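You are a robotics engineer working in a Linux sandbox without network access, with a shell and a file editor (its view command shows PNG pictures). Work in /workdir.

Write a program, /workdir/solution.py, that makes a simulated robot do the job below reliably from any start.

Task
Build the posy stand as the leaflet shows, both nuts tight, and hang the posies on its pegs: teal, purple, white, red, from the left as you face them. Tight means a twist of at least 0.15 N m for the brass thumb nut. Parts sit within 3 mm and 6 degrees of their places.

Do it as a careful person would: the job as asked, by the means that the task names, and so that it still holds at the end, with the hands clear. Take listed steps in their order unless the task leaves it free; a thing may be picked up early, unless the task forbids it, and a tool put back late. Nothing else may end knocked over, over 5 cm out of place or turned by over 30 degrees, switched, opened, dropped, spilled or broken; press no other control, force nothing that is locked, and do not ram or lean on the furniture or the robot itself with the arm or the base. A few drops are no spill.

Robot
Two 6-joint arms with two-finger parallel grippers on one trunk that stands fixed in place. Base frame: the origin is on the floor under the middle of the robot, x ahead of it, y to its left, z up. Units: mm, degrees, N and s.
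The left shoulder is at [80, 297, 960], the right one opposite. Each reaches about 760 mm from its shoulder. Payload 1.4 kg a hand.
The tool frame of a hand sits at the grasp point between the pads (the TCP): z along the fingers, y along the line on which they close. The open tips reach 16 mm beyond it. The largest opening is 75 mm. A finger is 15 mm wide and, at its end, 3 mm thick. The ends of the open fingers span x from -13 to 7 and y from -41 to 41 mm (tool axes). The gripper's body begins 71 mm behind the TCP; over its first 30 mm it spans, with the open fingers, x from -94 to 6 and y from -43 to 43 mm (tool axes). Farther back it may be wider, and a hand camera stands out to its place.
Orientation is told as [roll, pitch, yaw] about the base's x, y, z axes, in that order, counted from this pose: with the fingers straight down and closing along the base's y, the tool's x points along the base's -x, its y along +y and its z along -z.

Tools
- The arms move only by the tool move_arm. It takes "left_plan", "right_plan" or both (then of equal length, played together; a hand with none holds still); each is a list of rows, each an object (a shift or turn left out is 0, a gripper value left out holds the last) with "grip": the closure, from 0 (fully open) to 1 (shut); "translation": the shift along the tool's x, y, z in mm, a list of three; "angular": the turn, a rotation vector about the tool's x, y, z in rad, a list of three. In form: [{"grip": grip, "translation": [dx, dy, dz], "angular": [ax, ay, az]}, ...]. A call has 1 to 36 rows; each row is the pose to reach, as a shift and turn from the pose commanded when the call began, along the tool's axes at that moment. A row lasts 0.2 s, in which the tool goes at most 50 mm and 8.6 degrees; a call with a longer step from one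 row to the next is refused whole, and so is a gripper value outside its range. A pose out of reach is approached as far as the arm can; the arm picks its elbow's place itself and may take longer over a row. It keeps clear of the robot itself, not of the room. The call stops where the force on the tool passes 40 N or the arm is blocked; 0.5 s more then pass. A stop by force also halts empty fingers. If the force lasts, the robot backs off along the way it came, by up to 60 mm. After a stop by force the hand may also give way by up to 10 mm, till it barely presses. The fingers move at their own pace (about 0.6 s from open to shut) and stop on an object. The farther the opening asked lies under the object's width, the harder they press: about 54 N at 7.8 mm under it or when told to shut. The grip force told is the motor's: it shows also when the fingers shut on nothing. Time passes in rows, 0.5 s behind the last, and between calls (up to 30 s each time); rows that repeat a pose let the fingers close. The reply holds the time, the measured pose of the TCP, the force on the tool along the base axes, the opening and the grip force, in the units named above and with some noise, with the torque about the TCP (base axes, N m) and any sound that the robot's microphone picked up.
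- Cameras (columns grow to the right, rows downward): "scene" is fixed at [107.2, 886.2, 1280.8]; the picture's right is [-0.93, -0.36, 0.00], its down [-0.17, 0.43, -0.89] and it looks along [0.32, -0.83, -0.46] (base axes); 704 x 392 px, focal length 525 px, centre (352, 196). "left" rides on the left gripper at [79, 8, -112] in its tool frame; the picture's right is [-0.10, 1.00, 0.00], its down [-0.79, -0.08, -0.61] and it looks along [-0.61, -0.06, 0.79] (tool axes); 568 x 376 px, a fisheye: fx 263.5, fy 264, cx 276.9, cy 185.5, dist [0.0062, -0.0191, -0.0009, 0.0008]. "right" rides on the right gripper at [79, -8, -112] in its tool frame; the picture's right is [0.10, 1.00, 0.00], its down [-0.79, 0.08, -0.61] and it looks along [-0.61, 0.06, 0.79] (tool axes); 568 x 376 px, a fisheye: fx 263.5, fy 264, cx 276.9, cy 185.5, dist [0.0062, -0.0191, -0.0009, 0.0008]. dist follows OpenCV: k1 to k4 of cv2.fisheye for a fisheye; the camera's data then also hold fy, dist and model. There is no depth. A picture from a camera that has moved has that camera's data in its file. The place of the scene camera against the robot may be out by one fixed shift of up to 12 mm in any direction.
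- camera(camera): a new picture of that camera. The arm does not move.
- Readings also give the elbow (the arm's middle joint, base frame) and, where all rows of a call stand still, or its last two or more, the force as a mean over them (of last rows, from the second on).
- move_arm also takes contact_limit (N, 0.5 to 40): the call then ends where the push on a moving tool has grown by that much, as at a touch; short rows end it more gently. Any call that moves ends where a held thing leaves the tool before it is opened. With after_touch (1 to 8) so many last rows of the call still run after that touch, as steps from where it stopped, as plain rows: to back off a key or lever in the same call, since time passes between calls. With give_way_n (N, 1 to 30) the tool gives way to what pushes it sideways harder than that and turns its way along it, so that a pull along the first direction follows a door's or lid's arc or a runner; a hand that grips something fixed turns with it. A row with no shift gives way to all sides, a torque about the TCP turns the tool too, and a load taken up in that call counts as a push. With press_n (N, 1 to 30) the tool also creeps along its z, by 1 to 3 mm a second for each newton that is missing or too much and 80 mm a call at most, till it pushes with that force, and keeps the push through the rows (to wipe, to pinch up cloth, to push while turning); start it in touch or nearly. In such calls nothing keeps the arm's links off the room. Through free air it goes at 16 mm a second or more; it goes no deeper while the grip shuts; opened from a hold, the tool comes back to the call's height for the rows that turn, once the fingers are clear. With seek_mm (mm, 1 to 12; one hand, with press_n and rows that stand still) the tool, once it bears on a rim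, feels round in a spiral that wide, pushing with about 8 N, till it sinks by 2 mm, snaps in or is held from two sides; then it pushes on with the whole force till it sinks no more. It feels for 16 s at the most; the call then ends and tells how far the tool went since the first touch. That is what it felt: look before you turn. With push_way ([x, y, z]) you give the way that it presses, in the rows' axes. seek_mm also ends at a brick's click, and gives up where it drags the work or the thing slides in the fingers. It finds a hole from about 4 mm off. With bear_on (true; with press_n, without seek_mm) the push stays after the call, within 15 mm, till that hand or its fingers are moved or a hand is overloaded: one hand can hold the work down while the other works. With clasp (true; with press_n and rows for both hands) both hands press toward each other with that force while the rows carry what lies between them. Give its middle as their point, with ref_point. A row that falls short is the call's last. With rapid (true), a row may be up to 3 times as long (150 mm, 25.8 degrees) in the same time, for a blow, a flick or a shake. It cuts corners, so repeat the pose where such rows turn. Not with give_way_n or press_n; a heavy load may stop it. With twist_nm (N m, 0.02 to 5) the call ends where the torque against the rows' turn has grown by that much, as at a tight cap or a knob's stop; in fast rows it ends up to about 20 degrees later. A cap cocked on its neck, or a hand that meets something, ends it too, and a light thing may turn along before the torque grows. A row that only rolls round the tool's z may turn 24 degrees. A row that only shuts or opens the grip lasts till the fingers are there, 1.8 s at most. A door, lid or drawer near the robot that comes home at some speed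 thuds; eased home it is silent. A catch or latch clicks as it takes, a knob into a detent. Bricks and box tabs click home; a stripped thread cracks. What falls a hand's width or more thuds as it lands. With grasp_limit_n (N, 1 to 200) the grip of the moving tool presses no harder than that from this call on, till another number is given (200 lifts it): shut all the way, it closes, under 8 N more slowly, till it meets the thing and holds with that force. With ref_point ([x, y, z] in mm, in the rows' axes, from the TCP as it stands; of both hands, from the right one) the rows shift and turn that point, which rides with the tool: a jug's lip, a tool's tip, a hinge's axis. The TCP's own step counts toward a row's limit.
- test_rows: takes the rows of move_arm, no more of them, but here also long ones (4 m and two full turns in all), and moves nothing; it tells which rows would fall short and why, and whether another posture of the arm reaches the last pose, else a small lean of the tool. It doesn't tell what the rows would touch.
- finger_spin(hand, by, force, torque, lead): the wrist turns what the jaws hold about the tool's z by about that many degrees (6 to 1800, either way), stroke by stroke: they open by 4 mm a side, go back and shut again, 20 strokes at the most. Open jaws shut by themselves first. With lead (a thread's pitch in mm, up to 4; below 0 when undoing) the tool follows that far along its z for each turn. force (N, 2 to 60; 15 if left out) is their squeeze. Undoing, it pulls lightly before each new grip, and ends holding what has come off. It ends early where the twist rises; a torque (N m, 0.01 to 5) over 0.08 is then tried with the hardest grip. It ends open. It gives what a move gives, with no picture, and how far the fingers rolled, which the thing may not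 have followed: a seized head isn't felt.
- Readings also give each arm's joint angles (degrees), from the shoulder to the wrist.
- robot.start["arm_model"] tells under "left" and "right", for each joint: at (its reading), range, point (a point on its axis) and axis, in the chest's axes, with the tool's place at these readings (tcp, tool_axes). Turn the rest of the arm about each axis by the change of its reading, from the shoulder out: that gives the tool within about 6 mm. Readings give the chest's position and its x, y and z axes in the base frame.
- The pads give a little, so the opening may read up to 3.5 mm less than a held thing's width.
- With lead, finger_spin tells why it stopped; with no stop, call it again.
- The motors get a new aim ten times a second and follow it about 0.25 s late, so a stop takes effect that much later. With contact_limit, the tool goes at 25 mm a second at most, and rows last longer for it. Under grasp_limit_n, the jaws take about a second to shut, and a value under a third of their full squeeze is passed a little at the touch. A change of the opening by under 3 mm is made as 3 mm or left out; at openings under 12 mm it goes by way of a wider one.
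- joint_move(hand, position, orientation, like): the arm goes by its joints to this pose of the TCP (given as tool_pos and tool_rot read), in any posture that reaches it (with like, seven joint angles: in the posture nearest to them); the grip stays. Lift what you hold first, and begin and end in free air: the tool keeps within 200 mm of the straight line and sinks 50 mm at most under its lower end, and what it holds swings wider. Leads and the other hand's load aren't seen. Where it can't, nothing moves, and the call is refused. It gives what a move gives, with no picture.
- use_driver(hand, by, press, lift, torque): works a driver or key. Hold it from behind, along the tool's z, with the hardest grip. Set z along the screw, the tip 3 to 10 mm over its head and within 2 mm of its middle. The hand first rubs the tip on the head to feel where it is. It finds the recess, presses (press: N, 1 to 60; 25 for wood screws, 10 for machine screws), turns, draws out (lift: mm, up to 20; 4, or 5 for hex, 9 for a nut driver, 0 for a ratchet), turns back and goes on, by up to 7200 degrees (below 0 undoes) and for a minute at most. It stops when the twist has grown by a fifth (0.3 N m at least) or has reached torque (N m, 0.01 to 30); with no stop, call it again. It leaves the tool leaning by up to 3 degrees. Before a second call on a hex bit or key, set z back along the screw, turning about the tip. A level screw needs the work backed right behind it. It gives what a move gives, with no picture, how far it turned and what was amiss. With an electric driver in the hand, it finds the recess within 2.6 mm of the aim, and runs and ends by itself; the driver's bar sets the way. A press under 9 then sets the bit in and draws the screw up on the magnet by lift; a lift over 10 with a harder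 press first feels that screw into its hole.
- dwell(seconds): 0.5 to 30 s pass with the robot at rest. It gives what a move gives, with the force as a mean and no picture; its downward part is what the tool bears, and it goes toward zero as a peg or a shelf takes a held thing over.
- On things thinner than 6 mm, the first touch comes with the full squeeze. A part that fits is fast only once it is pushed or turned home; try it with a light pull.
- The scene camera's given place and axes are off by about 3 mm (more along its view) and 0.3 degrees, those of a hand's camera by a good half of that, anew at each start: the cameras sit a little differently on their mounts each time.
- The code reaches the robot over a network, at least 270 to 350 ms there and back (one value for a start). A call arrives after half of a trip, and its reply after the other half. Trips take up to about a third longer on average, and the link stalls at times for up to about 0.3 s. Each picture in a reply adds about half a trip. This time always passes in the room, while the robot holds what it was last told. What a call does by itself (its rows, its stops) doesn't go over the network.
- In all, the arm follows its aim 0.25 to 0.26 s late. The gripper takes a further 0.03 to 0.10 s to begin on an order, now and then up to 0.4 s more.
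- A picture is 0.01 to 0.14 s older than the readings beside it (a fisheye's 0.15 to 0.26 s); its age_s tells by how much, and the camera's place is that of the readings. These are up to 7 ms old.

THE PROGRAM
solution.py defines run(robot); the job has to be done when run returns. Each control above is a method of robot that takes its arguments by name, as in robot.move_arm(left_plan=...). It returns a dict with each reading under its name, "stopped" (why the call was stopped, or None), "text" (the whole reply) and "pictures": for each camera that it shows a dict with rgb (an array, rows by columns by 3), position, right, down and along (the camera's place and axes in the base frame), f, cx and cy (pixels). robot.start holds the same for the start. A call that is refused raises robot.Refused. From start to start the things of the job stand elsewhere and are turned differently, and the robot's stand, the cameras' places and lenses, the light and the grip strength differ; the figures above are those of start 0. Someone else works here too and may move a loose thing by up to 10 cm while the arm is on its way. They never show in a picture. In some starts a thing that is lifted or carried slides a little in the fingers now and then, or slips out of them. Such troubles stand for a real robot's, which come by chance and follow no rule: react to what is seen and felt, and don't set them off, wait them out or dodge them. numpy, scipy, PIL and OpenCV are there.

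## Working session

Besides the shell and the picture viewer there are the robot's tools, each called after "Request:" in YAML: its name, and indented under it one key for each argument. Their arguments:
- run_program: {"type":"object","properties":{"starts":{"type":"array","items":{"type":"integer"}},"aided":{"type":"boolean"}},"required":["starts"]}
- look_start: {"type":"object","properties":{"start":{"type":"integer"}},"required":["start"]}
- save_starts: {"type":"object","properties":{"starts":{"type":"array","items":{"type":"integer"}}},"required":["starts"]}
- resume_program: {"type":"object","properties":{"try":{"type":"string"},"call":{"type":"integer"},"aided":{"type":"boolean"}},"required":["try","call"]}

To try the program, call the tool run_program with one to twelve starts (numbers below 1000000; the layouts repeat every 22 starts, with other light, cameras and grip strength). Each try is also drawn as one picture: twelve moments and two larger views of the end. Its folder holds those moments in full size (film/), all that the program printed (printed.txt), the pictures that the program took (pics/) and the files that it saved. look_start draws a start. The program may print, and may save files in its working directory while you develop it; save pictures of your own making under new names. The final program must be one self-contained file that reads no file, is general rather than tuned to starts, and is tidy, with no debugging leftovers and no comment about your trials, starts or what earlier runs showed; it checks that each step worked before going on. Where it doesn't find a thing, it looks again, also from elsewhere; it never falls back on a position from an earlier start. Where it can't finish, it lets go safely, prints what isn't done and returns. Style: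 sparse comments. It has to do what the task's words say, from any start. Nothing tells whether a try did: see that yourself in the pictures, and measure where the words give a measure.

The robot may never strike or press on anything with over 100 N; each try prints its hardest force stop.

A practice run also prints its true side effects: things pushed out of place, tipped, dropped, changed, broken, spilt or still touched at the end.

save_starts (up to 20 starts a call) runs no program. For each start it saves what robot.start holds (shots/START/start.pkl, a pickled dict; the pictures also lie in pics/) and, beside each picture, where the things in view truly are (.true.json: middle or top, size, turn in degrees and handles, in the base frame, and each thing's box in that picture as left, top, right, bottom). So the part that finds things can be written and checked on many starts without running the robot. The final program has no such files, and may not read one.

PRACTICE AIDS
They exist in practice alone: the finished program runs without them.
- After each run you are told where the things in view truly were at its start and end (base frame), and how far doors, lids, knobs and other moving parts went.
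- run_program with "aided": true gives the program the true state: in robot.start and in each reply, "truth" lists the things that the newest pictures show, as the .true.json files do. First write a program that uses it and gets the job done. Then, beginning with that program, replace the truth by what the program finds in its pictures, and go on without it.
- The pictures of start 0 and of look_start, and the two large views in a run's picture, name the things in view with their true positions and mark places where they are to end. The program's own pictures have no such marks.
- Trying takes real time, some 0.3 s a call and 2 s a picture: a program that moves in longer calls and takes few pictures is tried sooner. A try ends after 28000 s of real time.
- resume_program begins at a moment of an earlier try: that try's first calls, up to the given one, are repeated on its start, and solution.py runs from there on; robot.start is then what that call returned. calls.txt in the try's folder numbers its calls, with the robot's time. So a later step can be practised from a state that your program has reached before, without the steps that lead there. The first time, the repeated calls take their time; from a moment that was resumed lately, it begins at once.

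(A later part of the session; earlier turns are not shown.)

```bash
cd /workdir/dev; ls; wc -l src/*; cat src/a_geometry.py src/b_shapes.py
```

```text
__pycache__
a.log
b.log
bA.py
bAc.py
ba0.py
ba1.py
ba2.py
bench.py
build.py
c1.py
c2.py
cal_006_start1.pkl
cal_006_start19.pkl
cal_006_start4.pkl
cal_006_start9.pkl
cam.py
dv.py
e1.py
e2.py
edit.py
fake.py
fit0.py
fit1.py
frozen
geo.py
harness.py
ins.py
kin.py
kin2.py
kin3.py
kin4.py
launch.sh
lay.py
lg.sh
lk.py
looks.py
m1.py
m2.py
m3.py
m4.py
m5.py
m6.py
m7.py
m8.py
posy.py
q1.py
q2.py
q3.py
q4.py
rb.py
s1.py
sheet.py
src
src_029
src_035
t1.py
t10.py
t11.py
t12.py
t13.py
t2.py
t3.py
t4.py
t5.py
t6.py
t7.py
t8.py
t9.py
top.py
tr.py
      0 src/__pycache__
    178 src/a_geometry.py
    154 src/b_shapes.py
    198 src/c_vision.py
    179 src/d_filter.py
    186 src/e_search.py
    249 src/f_motion.py
    284 src/g_handling.py
    499 src/h_job.py
   1927 total
"""Builds the posy stand and hangs the posies on it.

Edge models of the parts are fitted to the hand cameras' pictures. One Kalman filter holds the
parts' poses and the arms' calibration, and all moves are planned on that estimate.
Lengths are in mm; poses are 4x4 matrices, singly or in stacks.
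"""
from contextlib import contextmanager, suppress
from functools import lru_cache, partial
from itertools import product
from types import SimpleNamespace

import cv2
import numpy as np
from numpy.linalg import inv, norm
from scipy.spatial.transform import Rotation

X, Y, Z = np.eye(3)
DEG = np.pi / 180
TABLE = 740.0


# Geometry

def unit(v):
    return v / np.maximum(norm(v, axis=-1, keepdims=True), 1e-12)


def pose(R=np.eye(3), p=(0, 0, 0)):
    T = np.tile(np.eye(4), np.broadcast_shapes(np.shape(R)[:-2], np.shape(p)[:-1]) + (1, 1))
    T[..., :3, :3], T[..., :3, 3] = R, p
    return T


def shift(x=0.0, y=0.0, z=0.0):
    return pose(p=np.stack(np.broadcast_arrays(x, y, z), -1))


def spin(axis, degrees):
    K, a = np.cross(np.eye(3), axis), np.asarray(degrees)[..., None, None] * DEG
    return pose(np.eye(3) + np.sin(a) * K + (1 - np.cos(a)) * (K @ K))


def about(point, axis, degrees):
    return pose(p=point) @ spin(axis, degrees) @ pose(p=-np.asarray(point))


def place(T):
    return T[..., :3, 3]


def carry(T, points):
    origin = place(T)[..., None, :] if np.ndim(points) > 1 else place(T)
    return np.asarray(points, float) @ np.swapaxes(T[..., :3, :3], -1, -2) + origin


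def nudge(d):
    d = np.array(d, float)
    return pose(Rotation.from_rotvec(d[..., 3:]).as_matrix(), d[..., :3])


def nudge_of(T):
    return np.concatenate([place(T), Rotation.from_matrix(T[..., :3, :3]).as_rotvec()], -1)


def twists(T):
    """Maps small motions in the frame T to twists about the world's origin."""
    A = np.zeros((6, 6))
    A[:3, :3] = A[3:, 3:] = T[:3, :3]
    A[:3, 3:] = np.cross(place(T), T[:3, :3].T).T
    return A


def blend(A, B, shares):
    return A @ nudge(np.multiply.outer(shares, nudge_of(inv(A) @ B)))


def gap(A, B):
    """Distance and angle in degrees between two poses."""
    d = nudge_of(inv(A) @ B)
    return norm(d[..., :3], axis=-1), norm(d[..., 3:], axis=-1) / DEG


def yaw_of(T):
    return np.arctan2(T[..., 1, 0], T[..., 0, 0]) / DEG


def wrap(degrees, period=360.0):
    return (degrees + period / 2) % period - period / 2


def hand_pose(p, yaw=0.0, pitch=0.0, roll=0.0):
    return pose(p=p) @ spin(Z, yaw) @ spin(Y, pitch) @ spin(X, roll) @ spin(Y, 180)


def scatter(mm, degrees):
    return np.r_[np.broadcast_to(mm, 3), np.broadcast_to(degrees, 3) * DEG]


def grid(*axes):
    return np.stack(np.meshgrid(*axes, indexing="ij"), -1).reshape(-1, len(axes)).astype(float)


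def box(lo, hi):
    return np.array([lo, hi], float)


def corners(bounds):
    return grid(*bounds.T)


def box_distance(points, bounds):
    d = np.maximum(bounds[0] - points, points - bounds[1])
    return norm(np.maximum(d, 0), axis=-1) + np.minimum(d.max(-1), 0)


def crosses(starts, ends, bounds, grow=0.0):
    step = ends - starts
    step = np.where(np.abs(step) < 1e-9, 1e-9, step)
    a, b = (bounds[0] - grow - starts) / step, (bounds[1] + grow - starts) / step
    enter, leave = np.minimum(a, b).max(-1), np.maximum(a, b).min(-1)
    return (enter < leave) & (leave > 0) & (enter < 1)


class Chain:
    """Kinematics of one arm: base yaw, shoulder, elbow, wrist pitch, wrist yaw, roll."""
    LINKS = np.array([[0, 0, 0], [20, 0, 0], [0, 0, 264], [245, 0, 60], [74, 0, 0], [0, 0, 0]], float)
    AXES = np.array([Z, Y, Y, Y, Z, X])
    TOOL = shift(166.25, 0, -44) @ spin(Y, 90)
    LOW = np.array([-140, -88, -64, -88, -88, -118]) * DEG
    HIGH = np.array([140, 118, 85, 88, 88, 118]) * DEG
    MASSES = ((1, (0, 0, 132), 1.4), (2, (122, 0, 30), 1.0), (3, (37, 0, 0), 0.45),
              (4, (36, 0, 0), 0.4), (6, (-40, 0, -90), 0.7))
    STIFFNESS = np.array([80, 80, 80, 10, 10, 10]) * 1e3

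    def __init__(self, root):
        self.root = np.array(root, float)

    def frames(self, q):
        T, out = pose(p=self.root), []
        for i, (link, axis) in enumerate(zip(self.LINKS, self.AXES)):
            T = T @ pose(p=link) @ spin(axis, q[..., i] / DEG)
            out.append(T)
        return np.array(out + [T @ self.TOOL])

    def tool(self, q):
        return self.frames(q)[6]

    def screws(self, frames):
        axes = np.einsum("nij,nj->ni", frames[:6, :3, :3], self.AXES)
        return np.r_[np.cross(place(frames[:6]), axes).T, axes.T]

    def torques(self, frames, point, force):
        return self.screws(frames).T @ np.r_[force, np.cross(point, force)]

    def weights(self, q):
        """Gravity's torque on each joint in N m."""
        frames = self.frames(q)
        return sum(self.torques(frames, carry(frames[link], p), -9.81e-3 * kg * Z) * (np.arange(6) <= link)
                   for link, p, kg in self.MASSES)

    def solve(self, T, offsets=0.0):
        """Joint angles for a tool pose, and the room to the nearest limit in degrees."""
        w = carry(T, (-44, 0, -166.25)) - self.root
        yaw = np.arctan2(w[..., 1], w[..., 0])
        R = spin(Z, -yaw / DEG) @ T
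        dip = np.arctan2(-R[..., 2, 2], R[..., 0, 2])
        bend = np.arcsin(np.clip(R[..., 1, 2], -1, 1))
        s, c = np.sin(dip), np.cos(dip)
        roll = np.arctan2(s * R[..., 0, 1] + c * R[..., 2, 1], -s * R[..., 0, 0] - c * R[..., 2, 0])
        r, h = np.hypot(w[..., 0], w[..., 1]) - 20 - 74 * c, w[..., 2] + 74 * s
        upper, fore, d = 264.0, np.hypot(245, 60), np.hypot(r, h)
        at_shoulder = np.arccos(np.clip((upper ** 2 + d * d - fore ** 2) / (2 * upper * d), -1, 1))
        at_elbow = np.arccos(np.clip((upper ** 2 + fore ** 2 - d * d) / (2 * upper * fore), -1, 1))
        shoulder = np.arctan2(r, h) - at_shoulder
        elbow = np.pi / 2 - at_elbow + np.arctan2(60, 245)
        q = np.stack([yaw, shoulder, elbow, dip - shoulder - elbow, bend, roll], -1) - offsets
        room = np.minimum(q - self.LOW, self.HIGH - q).min(-1) / DEG
        return q, np.minimum(room, (upper + fore - 4 - d) / 2)


# Shapes

RIM, CREASE, HOLE = range(3)
SPAN, BASE_TOP, RAIL_TOP, NUT_TOP = 135.0, 26.0, 22.0, 14.0
TENON, SHOULDER, STUD_TIP = 19.5, 194.4, 229.5
PEGS = (-90.0, -30.0, 30.0, 90.0)
PEG_ROOT, PEG_TIP = np.array([0, -11, 11.0]), np.array([0, -44, 17.6])
RING, RING_RADIUS, RING_WIRE = 53.6, 12.3, 1.9
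COLOURS = ("teal", "purple", "white", "red")


class Outline:
    """Points on a part's edges as seen from an eye, with their tangent and inward directions."""

    def __init__(self, eye):
        self.eye, self.rows, self.blocks = eye, [], []

    def add(self, points, steps, inward, sort, seen=True):
        columns = [np.broadcast_to(v, points.shape) for v in (points, steps, inward)]
        self.rows.append(np.column_stack(columns + [np.full(len(points), sort)])
                         [np.broadcast_to(seen, len(points))])

    def line(self, p, q, inward, sort, count):
        pad = min(0.25, 3 / norm(q - p))
        self.add(p + np.outer(np.linspace(pad, 1 - pad, count), q - p), (q - p) / count, inward, sort)

    def block(self, bounds, counts, open_end=None):
        self.blocks.append(bounds)
        for a, i, j in product(range(3), (0, 1), (0, 1)):
            b, c = (a + 1) % 3, (a + 2) % 3
            p = bounds[0].copy()
            p[b], p[c] = bounds[i, b], bounds[j, c]
            q = p.copy()
            q[a] = bounds[1, a]
            faces = np.eye(3)[[b, c]] * [[2 * i - 1], [2 * j - 1]]
            facing = faces @ unit(self.eye - (p + q) / 2)
            if facing.max() > 0 and not 0 < facing.min() < 0.12 and not p[0] == q[0] == open_end:
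                self.line(p, q, -faces.sum(0), CREASE if facing.min() > 0 else RIM, counts[a])

    def circle(self, count):
        a = np.arange(count) * 2 * np.pi / count
        out = np.c_[np.cos(a), np.sin(a), 0 * a]
        return out, np.cross(Z, out) * 2 * np.pi / count

    def bore(self, centre, radius):
        out, steps = self.circle(8)
        self.add(centre + radius * out, radius * steps, -out, HOLE, self.eye[2] > centre[2] + 0.3 * norm(self.eye - centre))

    def rod(self, p, q, radius, count, tip=True):
        along = unit(q - p)
        side = unit(np.cross(along, self.eye - p))
        for s in (-1, 1):
            self.line(p + s * radius * side, q + s * radius * side, -s * side, RIM, count)
        if tip:
            facing = along @ unit(self.eye - q)
            far = unit(np.cross(side, along)) * -np.sign(facing * (np.cross(side, along) @ (self.eye - q)))
            self.add((q + 0.7 * radius * far)[None], 2 * radius * side, -along, RIM, abs(facing) < 0.8)

    def result(self):
        rows = np.vstack(self.rows)
        for bounds in self.blocks:
            rows = rows[~crosses(rows[:, :3], self.eye, bounds, -0.3)]
        return rows[:, :3], rows[:, 3:6], rows[:, 6:9], rows[:, 9].astype(int)


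def draw_base(o):
    o.block(BASE.solids[0], (30, 10, 3))
    square = 7.3 * np.array([[-1, -1, 0], [1, -1, 0], [1, 1, 0], [-1, 1, 0]])
    for x, i in product((-SPAN, SPAN), range(4)):
        centre, p, q = np.array([x, 0, BASE_TOP]), square[i - 1], square[i]
        if o.eye[2] > BASE_TOP + 0.15 * norm(o.eye - centre):
            o.line(centre + p, centre + q, -p - q, HOLE, 3)


def draw_post(o):
    o.block(POST.solids[0], (22, 5, 5))
    o.block(POST.solids[1], (4, 3, 3), open_end=TENON)
    o.rod(SHOULDER * X, STUD_TIP * X, 3.0, 6)


def draw_rail(o):
    o.block(RAIL.solids[0], (30, 4, 4))
    for x in (-SPAN, SPAN):
        o.bore(np.array([x, 0, RAIL_TOP]), 3.6)
    for x in PEGS:
        o.rod(PEG_ROOT + x * X, PEG_TIP + x * X, 2.0, 4)


def draw_nut(o):
    radius, collar, waist = 11.9, 7.0, 4.0
    out, steps = o.circle(24)
    front = out @ o.eye > radius
    for z, facing in ((NUT_TOP, o.eye[2] > NUT_TOP), (waist, o.eye[2] < waist)):
        o.add(radius * out + z * Z, radius * steps, -out if facing else (9 - z) * Z, RIM, front != facing)
    o.add(radius * out + NUT_TOP * Z, radius * steps, -out, CREASE, front & (o.eye[2] > NUT_TOP + 0.15 * norm(o.eye)))
    o.add(collar * out, collar * steps, Z, RIM, (out @ unit(o.eye) > 0.5) & (0 < o.eye[2] < 0.4 * norm(o.eye)))
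    if norm(o.eye[:2]) > 0.4 * abs(o.eye[2]):
        o.rod(waist * Z, NUT_TOP * Z, radius, 4, tip=False)
    o.bore(NUT_TOP * Z, 2.75)


def draw_posy(o):
    out, steps = o.circle(20)
    points = RING * X + RING_RADIUS * out
    side = unit(np.cross(steps, o.eye - points))
    for s in (-1, 1):
        o.add(points + s * RING_WIRE * side, RING_RADIUS * steps, -s * side, RIM, out[:, 0] > -0.7)
    o.rod(10 * X, 38 * X, 6.0, 7, tip=False)


class Kind:
    """rest is the origin's height when the part lies; extras are the thin bits around its solids."""

    def __init__(self, name, draw, rest, width, weight, solids, extras=()):
        self.name, self.draw, self.rest, self.width, self.weight = name, draw, rest, width, weight
        self.middle = solids[0].mean(0)
        self.solids, self.boxes = solids, solids + list(extras)
        self.cloud = np.vstack([grid(*(np.linspace(lo, hi, 2 + int((hi - lo) / 18)) for lo, hi in b.T))
                                for b in self.boxes])


BASE = Kind("base", draw_base, 0, 90, 4.8, [box((-160, -45, 0), (160, 45, BASE_TOP))])
POST = Kind("post", draw_post, 11, 22, 0.66,
             [box((TENON, -11, -11), (SHOULDER, 11, 11)), box((0, -7, -7), (TENON, 7, 7))],
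             [box((SHOULDER, -3, -3), (STUD_TIP, 3, 3))])
RAIL = Kind("rail", draw_rail, 0, 22, 1.0, [box((-152, -11, 0), (152, 11, RAIL_TOP))],
             [box((x - 2, -44, 9), (x + 2, -11, 20)) for x in PEGS])
NUT = Kind("nut", draw_nut, 0, 23, 0.3, [box((-10.5, -10.5, 0), (10.5, 10.5, NUT_TOP))])
POSY = Kind("posy", draw_posy, 11, 12, 0.15, [box((-69, -22, -11), (-15, 22, 11)), box((-15, -12, -9), (6, 12, 9))],
             [box((6, -6, -6), (40, 6, 6)), box((40, -14, -2), (68, 14, 2))])

STUD_TOP = BASE_TOP - TENON + STUD_TIP
RAIL_SEAT = shift(z=BASE_TOP - TENON + SHOULDER)
# What rises over the base: the posts, the rail with its pegs, the hanging posies.
FRAME = [box((-148, -13, 0), (-122, 13, STUD_TOP + 4)), box((122, -13, 0), (148, 13, STUD_TOP + 4)),
         box((-152, -45, 195), (152, 11, 225)), box((-115, -40, 80), (115, -15, 225))]

# A finger's sections: z, its back edge's x, its thickness.
FINGER = np.array([[16, -8, 3], [8, -13, 3.5], [-2, -20, 5], [-12, -27, 7], [-27, -36, 14],
                   [-43, -45, 20], [-55, -53, 24], [-68, -60, 24]])
PALM = grid(np.linspace(-94, 6, 5), np.linspace(-46, 46, 7), (-61, -80, -101))
# Balls round the rest of the arm: frame, centre, radius.
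BALLS = np.array([[1, 0, 0, z, 48] for z in (0, 65, 130, 195, 264)]
                 + [[2, x, 0, 60, 42] for x in (50, 100, 150, 200, 245)]
                 + [[3, 70, 0, z, 42] for z in (0, 40)]
                 + [[6, -44, 0, z, 36] for z in (-120, -150)]
                 + [[6, x, 0, -118, 9] for x in (10, 30, 50)] + [[6, 82, 0, -118, 24]], float)


def finger(side, opening, sections=FINGER):
    return np.array([[x, side * (opening / 2 + y), z] for z, back, thick in sections
                     for x in (6, (6 + back) / 2, back) for y in (0, thick)])wc: src/__pycache__: Is a directory
```

```bash
cd /workdir/dev; cat src/c_vision.py src/d_filter.py
```

```text
# Pictures

def sample(image, uv):
    flat = uv.reshape(len(uv), -1, 2).astype(np.float32)
    values = cv2.remap(image, flat, None, cv2.INTER_LINEAR, borderMode=cv2.BORDER_REPLICATE)
    return values.reshape(uv.shape[:-1] + image.shape[2:])


def ramp(value, low, high):
    return np.clip((value - low) / (high - low), 0, 1)


def warmth(rgb):
    return (rgb[..., 0] - rgb[..., 2]) / (rgb[..., 0] + rgb[..., 2] + 20)


def yellowness(rgb):
    r, g, b = np.moveaxis(rgb, -1, 0)
    return (g - b - np.maximum(r - g, 3 * (g - r))) / (r + b + 20)


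def woodiness(rgb):
    """Sunlight warms the table a little, so bright things must be warmer, or yellower, to count as wood or brass."""
    return np.maximum(ramp(warmth(rgb) - 0.06 * ramp(rgb[..., 0], 90, 170), 0.03, 0.12),
                      ramp(yellowness(rgb), 0.025, 0.065)).astype(np.float32)


def balanced(rgb):
    """Makes the table grey, and gives brass that glares its yellow back."""
    tones = cv2.blur(rgb, (5, 5))[::4, ::4].reshape(-1, 3)
    tones = tones[(tones.min(1) > 70) & (tones.max(1) < 240)]
    tints, cast = np.log(tones / tones.mean(1, keepdims=True)), np.zeros(3)
    for radius in (0.2, 0.1, 0.05, 0.04):
        near = norm(tints - cast, axis=1) < radius
        if near.sum() > 50:
            cast = np.median(tints[near], 0)
    glare = ramp(rgb[..., :2].min(-1), 235, 252)
    return (rgb / np.exp(cast) * (1 - glare[..., None] * [0, 0, 0.35])).astype(np.float32)


class View:
    """One fisheye picture, with the distance at which the robot itself blocks each pixel."""

    def __init__(self, picture):
        self.focal = np.array([picture["f"], picture["fy"]])
        self.centre, self.dist = np.array([picture["cx"], picture["cy"]]), picture["dist"]
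        self.rgb = cv2.GaussianBlur(balanced(picture["rgb"].astype(np.float32)), (0, 0), 0.5)
        self.wood = woodiness(self.rgb)
        self.size = np.array(self.wood.shape[::-1])
        rows, columns = np.indices(self.wood.shape)
        inside = np.hypot(columns - self.centre[0], rows - self.centre[1]) < 1.05 * self.focal[0]
        inside[:4] = inside[-4:] = inside[:, :4] = inside[:, -4:] = False
        self.free = np.where(inside, 1e4, 0).astype(np.float32)

    def project(self, points):
        r = np.maximum(np.hypot(points[..., 0], points[..., 1]), 1e-9)
        angle = np.arctan2(r, points[..., 2])
        bent = angle * np.polyval(np.r_[self.dist[::-1], 1], np.minimum(angle, 1.5) ** 2)
        return points[..., :2] * (bent / r)[..., None] * self.focal + self.centre

    def block(self, points, margin):
        ahead = points[points[:, 2] > 0]
        if len(ahead) > 2:
            hull, mask = cv2.convexHull(np.int32(self.project(ahead).round())), np.zeros(self.free.shape, np.uint8)
            cv2.fillConvexPoly(mask, hull, 1)
            cv2.polylines(mask, [hull], True, 1, 2 * margin + 1)
            np.minimum(self.free, norm(ahead, axis=1).min(), out=self.free, where=mask > 0)

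    def shows(self, points):
        pixel = np.clip(self.project(points).round().astype(int), 0, self.size - 1)
        return norm(points, axis=-1) < self.free[pixel[..., 1], pixel[..., 0]]

    def edges(self, uv, normal, sort, reach):
        """Offset along each inward normal to the likeliest edge of its sort, and that edge's quality."""
        t, side = np.arange(-reach - 2, reach + 2.01, 0.5), normal[:, None, ::-1] * [-1, 1]
        line = uv[:, None] + t[:, None] * normal[:, None]
        rgb = sum(sample(self.rgb, line + k * side) for k in (-1, 0, 1)) / 3
        light, t = rgb.mean(2), t[4:-4]
        level = light.mean(1, keepdims=True) + 20

        def rise(a, k):
            return a[:, 4 + k:a.shape[1] - 4 + k] - a[:, 4 - k:a.shape[1] - 4 - k]

        tint = rgb[..., 0] - rgb[..., 2]
        step = np.hypot(rise(light, 1), 1.5 * rise(tint, 1)) / level
        warmer = np.maximum(rise(warmth(rgb), 3), 0.5 * rise(tint, 3) / level)
        gate = np.choose(sort[:, None], [0.15 + ramp(warmer, 0, 0.08), 0.6, 0.05 + ramp(-rise(light, 3) / level, 0, 0.15)])
        peak = np.zeros(step.shape, bool)
        peak[:, 1:-1] = (step[:, 1:-1] >= step[:, :-2]) & (step[:, 1:-1] > step[:, 2:])
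        quality = ramp(step, 0, 0.08) * gate * peak
        merit = quality * (0.6 + np.minimum(step, 0.3)) * np.exp(-0.5 * (t / (0.8 * reach)) ** 2)
        row, i = np.arange(len(uv)), np.clip(merit.argmax(1), 1, len(t) - 2)
        a, b, c = step[row, i - 1], step[row, i], step[row, i + 1]
        return t[i] + np.clip(0.25 * (a - c) / np.minimum(a - 2 * b + c, -1e-9), -0.5, 0.5), quality[row, i]


def trace(view, kind, T, others):
    """The visible edge points of a part at the pose T in the camera's frame."""
    outline = Outline(place(inv(T)))
    kind.draw(outline)
    local, steps, inward, sort = outline.result()
    points = carry(T, local)
    seen = view.shows(points)
    for other, U in others:
        back = inv(U)
        start, eye = carry(back, points), place(back)
        for bounds in other.solids:
            seen &= ~crosses(start, eye, bounds, 0.7)
            sort[(sort == RIM) & crosses(start, 5 * start - 4 * eye, bounds, 1.5)] = CREASE
    if seen.sum() < 8:
        return None
    local, points, uv = local[seen], points[seen], view.project(points[seen])
    slope = np.stack([view.project(points + 0.01 * axis) - uv for axis in T[:3, :3].T], 2) / 0.01
    tangent = np.einsum("nij,nj->ni", slope, steps[seen])
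    normal = unit(tangent[:, ::-1] * [1, -1])
    normal *= np.where(np.einsum("ni,nij,nj->n", normal, slope, inward[seen]) < 0, -1, 1)[:, None]
    motion = np.concatenate([slope, np.cross(local[:, None], slope)], 2)
    return SimpleNamespace(pose=T, uv=uv, normal=normal, sort=sort[seen], motion=motion, share=seen.mean(), local=local,
                           across=np.einsum("ni,nij->nj", normal, motion),
                           weight=np.minimum(norm(tangent, axis=1) / 2.5, 1))


def rough_fit(view, edges, roots, rng, count=900):
    """Anneals a swarm drawn from the prior toward the rims of wood and brass. Gives its best member."""
    uv, normal, weight, sort = (np.concatenate([getattr(e, n) for e in edges]) for n in ("uv", "normal", "weight", "sort"))
    motion = np.concatenate([e.motion @ root for e, root in zip(edges, roots)])
    doubt = norm(np.einsum("ni,nij->nj", normal, motion), axis=1)
    chosen = rng.permutation(np.flatnonzero((sort == RIM) & (norm(motion, axis=(1, 2)) > 1.5)))[:260]
    if len(chosen) < 8:
        return np.zeros(motion.shape[2])
    uv, normal, weight = uv[chosen], normal[chosen], weight[chosen] / weight[chosen].sum()
    modes = np.linalg.svd(motion[chosen].reshape(2 * len(uv), -1), full_matrices=False)[2][:8].T
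    motion, size = (motion[chosen] @ modes).reshape(2 * len(uv), -1), modes.shape[1]
    best, spread = np.zeros((1, size)), 1.2 * np.eye(size)
    for width in (10, 7, 5, 3.5, 2.5, 1.7, 1.2, 1):
        if width > 1.2 * np.percentile(doubt[chosen], 90):
            continue
        wood = cv2.GaussianBlur(view.wood, (0, 0), 0.7 * width)
        swarm = best[rng.integers(len(best), size=count)] + rng.standard_normal((count, size)) @ spread.T
        swarm[:len(best)] = best
        at = uv + (swarm @ motion.T).reshape(count, -1, 2)
        merit = (sample(wood, at + width * normal) - sample(wood, at - width * normal)) @ weight
        best = swarm[np.argsort(0.003 * (swarm ** 2).sum(1) - merit)[:25]]
        spread = np.linalg.cholesky(inv(motion.T @ motion / len(uv) / (0.7 * width) ** 2 + 4 * np.eye(size)))
    return modes @ best[0]


def weigh(edge, error, scale):
    """What the edge points tell of a pose, allowing for a common swelling of the rim by blur."""
    A = np.c_[edge.across, edge.sort == RIM]
    w = edge.weight * edge.quality / (1 + (error / scale) ** 2) ** 2 / 0.5 ** 2
    info, pull = (A.T * w) @ A, (A.T * w) @ edge.offset
    swell = info[:6, 6] / (info[6, 6] + 1 / 0.25 ** 2)
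    return info[:6, :6] - np.outer(swell, info[6, :6]), pull[:6] - swell * pull[6]


def judge(edge, error):
    """The share of the edges that match: in all, and along the least confirmed motion."""
    hit = (np.abs(error) < 1.2) * ramp(edge.quality, 0.2, 0.5)
    w = edge.weight * np.where(edge.sort == CREASE, 0.3, 1)
    A = edge.across * scatter(1.5, 1.5)
    every, matched = (A.T * w) @ A + 3 * np.eye(6), (A.T * w * hit) @ A + 3 * np.eye(6)
    edge.hit, edge.w = hit, w
    return hit @ w / w.sum(), np.linalg.eigvals(inv(every) @ matched).real.min()


def fit(view, items, prior, others, rng):
    """Fits the edges of several parts together, each a kind and a pose, under their joint prior."""
    def traces(d):
        posed = [(kind, T @ nudge(step)) for (kind, T), step in zip(items, d)]
        return [trace(view, *item, others + posed[:i] + posed[i + 1:]) for i, item in enumerate(posed)]

    count, root, firmness = len(items), np.linalg.cholesky(prior), inv(prior)
    d, reaches = np.zeros((count, 6)), (3, 2.5, 2, 2)
    edges, roots = traces(d), root.reshape(count, 6, -1)
    doubt = max([np.percentile(norm(e.across @ r, axis=1), 90) for e, r in zip(edges, roots) if e], default=0)
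    if doubt > 1.5:
        d = roots @ rough_fit(view, [e for e in edges if e], [r for e, r in zip(edges, roots) if e], rng)
    for reach in (6, 4) * int(doubt > 3) + reaches:
        edges, step = traces(d), np.zeros((count, 6))
        for e in filter(None, edges):
            e.offset, e.quality = view.edges(e.uv, e.normal, e.sort, reach)
        for scale in (0.6 * reach, 0.45 * reach, 0.35 * reach):
            info, pull = firmness.copy(), -firmness @ d.ravel()
            for i, e in enumerate(edges):
                if e:
                    e.info, e.pull = weigh(e, e.offset - e.across @ step[i], scale)
                    info[6 * i:6 * i + 6, 6 * i:6 * i + 6] += e.info
                    pull[6 * i:6 * i + 6] += e.pull
            step = np.linalg.solve(info, pull).reshape(count, 6)
        d = d + step
    for e, last in zip(edges, step):
        if e:
            e.match, e.firm = judge(e, e.offset - e.across @ last)
            e.good = e.match > (0.6 if e.firm > 0.3 else 0.72)
    return edges


# Estimation

class Filter:
    def __init__(self):
        self.x, self.P = np.zeros(0), np.zeros((0, 0))

    def add(self, deviation, mean=0.0):
        block = slice(len(self.x), len(self.x) + len(deviation))
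        self.x, self.P = np.pad(self.x, (0, len(deviation))), np.pad(self.P, (0, len(deviation)))
        self.x[block], self.P[block, block] = mean, np.diag(np.square(deviation))
        return block

    def loosen(self, block, deviation, keep=1.0):
        self.x[block] *= keep
        self.P[block] *= keep
        self.P[:, block] *= keep
        root = np.diag(deviation) if np.ndim(deviation) == 1 else deviation
        self.P[block, block] += root @ root.T

    def between(self, a, b):
        """b's pose in the frame of a (None: the world), and its slope in b's frame."""
        A, slope_a = a.locate() if a else (np.eye(4), 0)
        B, slope_b = b.locate()
        return inv(A) @ B, twists(inv(B)) @ (slope_b - slope_a)

    def doubt(self, a, bodies):
        """The bodies' poses in the frame of a, and their joint covariance."""
        poses, slopes = zip(*(self.between(a, b) for b in bodies))
        H = np.vstack(slopes)
        return poses, H @ self.P @ H.T + np.diag(np.tile(scatter(0.15, 0.05) ** 2, len(bodies)))

    def learn(self, a, b, T, info, pull):
        start = self.x.copy()
        for _ in range(2):
            now, H = self.between(a, b)
            gain = self.P @ H.T @ inv(np.eye(6) + info @ H @ self.P @ H.T)
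            self.x = start + gain @ (pull + info @ (H @ (self.x - start) - nudge_of(inv(T) @ now)))
        self.P -= gain @ info @ H @ self.P
        self.P = (self.P + self.P.T) / 2


class Body:
    """A pose in the filter, riding on a parent (None: the world)."""

    def __init__(self, state, parent, local, deviation):
        self.state, self.parent, self.local = state, parent, local
        self.block = state.add(deviation)

    def locate(self):
        T, H = self.parent.locate() if self.parent else (np.eye(4), np.zeros((6, len(self.state.x))))
        T = T @ self.offset
        H[:, self.block] += twists(T)
        return T, H

    @property
    def pose(self):
        return (self.parent.pose if self.parent else np.eye(4)) @ self.offset

    @property
    def offset(self):
        return self.local @ nudge(self.state.x[self.block])

    def reset(self, parent, local, deviation):
        self.parent, self.local = parent, local
        self.state.loosen(self.block, deviation, keep=0.0)

    def loosen(self, deviation):
        self.state.loosen(self.block, deviation)

    def rides_on(self, other):
        return self.parent is other or (isinstance(self.parent, Body) and self.parent.rides_on(other))


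class Part(Body):
    """While a part isn't known, its odds tell for each of the PLACES how likely it is to lie there."""
    PLACES = grid(np.arange(200, 690, 30), np.arange(-390, 460, 30), [TABLE])

    def __init__(self, state, kind, name):
        super().__init__(state, None, np.eye(4), np.ones(6))
        self.kind, self.name, self.known, self.fallen, self.misses = kind, name, False, False, 0
        self.odds = np.ones(len(self.PLACES))

    def near(self, point, radius):
        return np.exp(-0.5 * (norm(self.PLACES[:, :2] - point[:2], axis=1) / radius) ** 2)

    def lose(self, fallen=False):
        self.odds = 0.01 + self.near(carry(self.pose, self.kind.middle), 80)
        self.lay(self.pose, 40, 30)
        self.known, self.fallen, self.misses = False, fallen or self.fallen, 0

    def flatness(self):
        return (0.8, 2.0) if self.kind is POSY else (0.15, 0.1)

    def lay(self, T, mm, degrees):
        """Starts afresh from a place on the table."""
        height, tilt = self.flatness()
        self.reset(None, lying(self.kind, T), scatter((mm, mm, height), (tilt, tilt, degrees)))
        self.known = True


def lying(kind, T):
    return shift(T[0, 3], T[1, 3], TABLE + kind.rest) @ spin(Z, yaw_of(T))


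def camera_pose(picture):
    u, _, v = np.linalg.svd(np.array([picture["right"], picture["down"], picture["along"]]).T)
    return pose(u @ v, picture["position"])


class Arm:
    """Where an arm truly is: its readings, corrected by the calibration in the filter."""
    STRAY, BACKLASH = scatter(0.7, 0.13), np.array([0.07, 0.015, 0.015, 0.03, 0.06, 0.06]) * DEG

    def __init__(self, state, name, side, start):
        self.state, self.name, self.side, self.chain = state, name, side, Chain((60, 300 * side, 960))
        self.offsets = state.add(np.array([2, 2, 2, 2.5, 2.5, 2.5]) * DEG, np.array([0, 1.3, 0, 0, 0, 0]) * DEG)
        self.flex = state.add(np.array([1e-3, 0.03, 0.03, 0.25, 0.3, 0.4]) * DEG,
                              np.array([0, 0.035, 0.01, 0.4, 0.6, 0.3]) * DEG)
        self.stand = state.add(scatter((7, 4, 4), (0.4, 0.7, 0.1)), scatter(0, (0, -1.3, 0)))
        self.stray, self.backlash = state.add(self.STRAY), state.add(self.BACKLASH)
        self.aim = self.reading(start)
        self.q, self.opening, self.held = self.chain.solve(self.aim)[0], start[name + "_gripper_width"], None
        self.bias, self.twist = np.zeros(6), 0.0
        self.camera = Body(state, self, np.eye(4), scatter(1.5, 0.2))

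    def reading(self, reply):
        return hand_pose(reply[self.name + "_tool_pos"], *reply[self.name + "_tool_rot"][::-1])

    def follow(self, T, driven):
        q = self.chain.solve(T)[0]
        if driven:
            for block, deviation, keep in ((self.stray, self.STRAY, np.exp(-norm(q - self.q) / 0.6 - 0.015)),
                                           (self.backlash, self.BACKLASH, 0.5)):
                self.state.loosen(block, deviation * np.sqrt(1 - keep ** 2), keep)
        self.q = q

    def frames(self, q, load=None):
        x, root = self.state.x, pose(p=self.chain.root)
        load = self.chain.weights(q.reshape(-1, 6)[-1]) if load is None else load
        angles = q + x[self.offsets] + x[self.backlash] + x[self.flex] * load
        frames = root @ nudge(x[self.stand]) @ inv(root) @ self.chain.frames(angles)
        frames[6] = frames[6] @ nudge(x[self.stray])
        return frames

    def locate(self):
        load = self.chain.weights(self.q)
        frames, H = self.frames(self.q, load), np.zeros((6, len(self.state.x)))
        H[:, self.offsets] = H[:, self.backlash] = self.chain.screws(frames)
        H[:, self.flex] = H[:, self.offsets] * load
        H[:, self.stand], H[:, self.stray] = twists(pose(p=self.chain.root)), twists(frames[6])
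        return frames[6], H

    @property
    def pose(self):
        return self.frames(self.q)[6]

    def joints(self, T):
        """The joint readings at which the tool truly is at T, and the room to the limits."""
        guess = T
        for _ in range(3):
            q = self.chain.solve(guess)[0]
            guess = self.chain.tool(q) @ inv(self.frames(q)[6]) @ T
        q, room = self.chain.solve(guess)
        return q, np.where(norm(place(self.frames(q)[6] - T), axis=-1) < 3, room, -9)

    def room(self, T):
        """A quick guess of that room."""
        x, root = self.state.x, pose(p=self.chain.root)
        return self.chain.solve(root @ inv(root @ nudge(x[self.stand])) @ T, x[self.offsets])[1]

    def pieces(self):
        """Convex clouds of points that cover the arm."""
        frames = self.frames(self.q)
        hand = [finger(s, self.opening, part) for s in (-1, 1) for part in (FINGER[:4], FINGER[3:])] + [PALM]
        ball = unit(grid(*[(-1, 0, 1)] * 3))
        return ([carry(frames[6], cloud) for cloud in hand],
                [carry(frames[int(b[0])], b[1:4] + b[4] * ball) for b in BALLS])
```

```bash
cd /workdir/dev; cat src/e_search.py
```

```text
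# Finding things afresh

CELL = 3.0


@lru_cache(None)
def template(kind, yaw):
    """Weights on the table's grid: positive on the part's wood or brass, negative around it."""
    reach = int(np.abs(kind.boxes).max() / CELL) + 9
    ticks = np.arange(-reach, reach + 1) * CELL
    p = carry(spin(Z, -yaw), grid(ticks, ticks, [0]))[:, :2]
    away = np.min([box_distance(p, b[:, :2]) for b in kind.boxes], 0)
    core, band = np.min([box_distance(p, b[:, :2]) for b in kind.solids], 0) < -2, (away > 7) & (away < 19)
    if kind is POSY:
        ring = np.hypot(p[:, 0] - RING, p[:, 1])
        core = (box_distance(p, box((12, -4), (40, 4))) < 0) | (np.abs(ring - RING_RADIUS) < 2)
        band = (band & (p[:, 0] > 10)) | (ring < 6)
    return (core / core.sum() - band / band.sum()).reshape(len(ticks), -1).astype(np.float32)


def candidates(view, camera, kind, area, count):
    """Poses on the table within the area where the picture, seen from above, looks like the part."""
    margin = np.abs(kind.boxes).max() + 25
    xs, ys = (np.arange(lo - margin, hi + margin, CELL) for lo, hi in area.T)
    cells = grid(xs, ys, [TABLE + 13]).reshape(len(xs), len(ys), 3)
    points = carry(inv(camera), cells)
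    rgb = sample(view.rgb, view.project(points))
    seen = view.shows(points) & (camera[2, 3] - TABLE > 0.35 * norm(points, axis=-1))
    wood = woodiness(rgb)
    if kind in (POST, RAIL) and (seen & (wood < 0.5)).any():
        pale = ramp(rgb[..., 0] / np.median(rgb[seen & (wood < 0.5), 0]), 0.9, 1.4)
        wood = wood * (0.5 + 0.5 * (pale if kind is POST else 1 - pale))
    wood = np.where(seen, wood, 0.3).astype(np.float32)
    yaws = {"nut": [0], "base": range(0, 180, 4), "rail": range(0, 180, 3),
            "post": range(0, 360, 4), "posy": range(0, 360, 8)}[kind.name]
    merits = np.array([cv2.filter2D(wood, -1, template(kind, yaw)) for yaw in yaws])
    best = np.where(box_distance(cells[..., :2], area) < 0, merits.max(0), 0)
    for _ in range(count):
        i, j = np.unravel_index(best.argmax(), best.shape)
        if best[i, j] < 0.3:
            return
        T = shift(xs[i], ys[j], TABLE + kind.rest) @ spin(Z, yaws[merits[:, i, j].argmax()])
        middle = np.mean(kind.solids[0], 0)
        yield [T, T @ about(middle, Z, 180)] if kind in (POST, RAIL) else [T]
        best[box_distance(carry(inv(T), cells)[..., :2], 0.6 * np.abs(kind.boxes).max((0, 1))[:2] * [[-1], [1]]) < 14] = 0


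def tones(view, T, points, others=()):
    points = carry(T, points)
    seen = view.shows(points)
    for other, U in others:
        seen &= ~crosses(carry(inv(U), points), place(inv(U)), other.solids[0], 1)
    return sample(view.rgb, view.project(points[None]))[0][seen] if seen.mean() > 0.6 else None


def label_side(view, T, others):
    """+1 where the base's -y face bears the label, -1 where the other does, 0 where it can't be told."""
    eye = place(inv(T))
    side = -np.sign(eye[1])
    middle, ends = (tones(view, T, grid(xs, [-45 * side], (12, 15, 18)), others)
                    for xs in (np.arange(-36, 37, 4), (-110, -100, -90, -80, 80, 90, 100, 110)))
    if middle is None or ends is None or abs(eye[1]) - 45 < 0.3 * norm(eye):
        return 0
    contrast = np.percentile(middle[:, 2], 70) / np.percentile(ends[:, 2], 70)
    return side if contrast > 1.8 else -side if contrast < 1.4 else 0


def posy_colour(view, T):
    rgb = tones(view, T, grid(np.arange(-62, -22, 2), np.arange(-12, 13, 2), [6]))
    if rgb is None:
        return None
    r, g, b = rgb.T + 8
    shares = {"red": np.mean((r > 1.7 * g) & (g < 1.25 * b)), "purple": np.mean((b > 1.25 * g) & (r > 0.98 * g)),
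              "teal": np.mean((g > 1.18 * r) & (b > 1.12 * r) & (b < 1.15 * g))}
    colour = max(shares, key=shares.get)
    if shares[colour] > 0.25:
        return colour
    return "white" if shares[colour] < 0.15 and g.std() > 0.15 * g.mean() and np.mean(r > 1.25 * b) < 0.25 else None


class World:
    """The arms and the parts, kept up to date from pictures."""
    AREA = box((150, -450), (780, 520))

    def __init__(self, start):
        self.state, self.rng = Filter(), np.random.default_rng(0)
        self.left, self.right = self.arms = [Arm(self.state, *a, start) for a in (("left", 1), ("right", -1))]
        self.base, self.rail = Part(self.state, BASE, "base"), Part(self.state, RAIL, "rail")
        self.posts = [Part(self.state, POST, "post") for _ in range(2)]
        self.nuts = [Part(self.state, NUT, "nut") for _ in range(2)]
        self.posies = [Part(self.state, POSY, colour) for colour in COLOURS]
        self.parts = [self.base, self.rail] + self.posts + self.posies + self.nuts

    def other(self, arm):
        return self.right if arm is self.left else self.left

    def view(self, arm, picture):
        view, to_camera = View(picture), inv(arm.camera.pose)
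        for owner in self.arms:
            hand, rest = owner.pieces()
            for cloud in hand + (rest[-6:-4] if owner is arm else rest):
                view.block(carry(to_camera, cloud), 3)
        return view

    def around(self, arm, parts):
        to_camera = inv(arm.camera.pose)
        return [(p.kind, to_camera @ p.pose) for p in self.parts if p.known and p not in parts]

    def accept(self, arm, part, edge):
        # Errors of the models and the lens limit what one picture can tell.
        floor = np.diag(scatter(0.08 + 4e-4 * norm(place(edge.pose)), 0.06) ** 2)
        soften = inv(np.eye(6) + edge.info @ floor)
        self.state.learn(arm.camera, part, edge.pose, soften @ edge.info, soften @ edge.pull)

    def measure(self, view, arm, parts):
        """For each part: True where it is seen, False where it should show but doesn't, else None."""
        poses, prior = self.state.doubt(arm.camera, parts)
        edges = fit(view, [(p.kind, T) for p, T in zip(parts, poses)], prior, self.around(arm, parts), self.rng)
        shown = {p: e for p, e in zip(parts, edges) if e and e.weight.sum() > 8}
        agreed = sum(e.weight.sum() * (e.match - 0.65) for e in shown.values()) > 0
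        seen = dict.fromkeys(parts)
        for part, edge in shown.items():
            part.edge = edge
            seen[part] = True if agreed and edge.good else False if edge.share > 0.5 else None
            if seen[part]:
                self.accept(arm, part, edge)
        return seen

    def search(self, view, arm, parts, area):
        """Looks within the area for these parts of one kind, and takes up those that it finds."""
        kind, wanted = parts[0].kind, list(parts)
        prior = np.diag(scatter((6, 6, 8), (2, 2, 4)) ** 2)
        camera = arm.camera.pose
        for choices in candidates(view, camera, kind, area, 8):
            choices, around = inv(camera) @ choices, self.around(arm, wanted)
            middle = carry(choices[0], np.mean(kind.boxes[-1 if kind is POSY else 0], 0))
            if any(box_distance(carry(inv(U), middle), b) < 3 for k, U in around for b in k.boxes):
                continue
            fits = [fit(view, [(kind, T)], prior, around, self.rng)[0] for T in choices]
            if not all(fits):
                continue
            best, *rivals = sorted(fits, key=lambda e: -e.match)
            if (best.match < 0.72 or best.firm < 0.35 or best.share < 0.8 or best.weight.sum() < 18
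                    or any(e.match > best.match - 0.04 for e in rivals)):
                continue
            part, side = wanted[0], label_side(view, best.pose, around) if kind is BASE else 1
            if kind is POSY:
                colour = posy_colour(view, best.pose)
                part = next((p for p in wanted if p.name == colour), None)
            if side < 0:
                best, = fit(view, [(kind, best.pose @ spin(Z, 180))], prior / 100, around, self.rng)
            if part and side and best:
                part.lay(arm.camera.pose @ best.pose, 40, 15)
                self.accept(arm, part, best)
                wanted.remove(part)
            if not wanted:
                return True
        return False

    def observe(self, view, arm):
        """Updates all known parts and looks for the missing ones. Gives the outcome for each."""
        known = [p for p in self.parts if p.known and (self.base.known or not p.rides_on(self.base))]
        seen = self.measure(view, arm, known) if known else {}
        if any(seen.values()):
            for part in [p for p in known if seen[p] is False]:
                seen.update(self.measure(view, arm, [part]))
        elif False in seen.values():
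            return seen
        for kind in (RAIL, BASE, POST, POSY, NUT):
            missing = [p for p in self.parts if p.kind is kind and not p.known]
            if missing:
                self.search(view, arm, missing, self.AREA)
                seen.update((p, True) for p in missing if p.known)
        for part in [p for p in self.parts if not p.known]:
            part.odds *= 1 - 0.8 * self.coverage(view, arm)
        return seen

    def coverage(self, view, arm):
        """How well the picture shows each place on the table and its surroundings."""
        camera = arm.camera.pose
        around = Part.PLACES[:, None] + grid((-55, 0, 55), (-55, 0, 55), [0])
        rays = place(camera) - Part.PLACES
        return (view.shows(carry(inv(camera), around)).all(1) * ramp(unit(rays)[:, 2], 0.45, 0.8)
                * ramp(norm(rays, axis=1), 520, 380))
```

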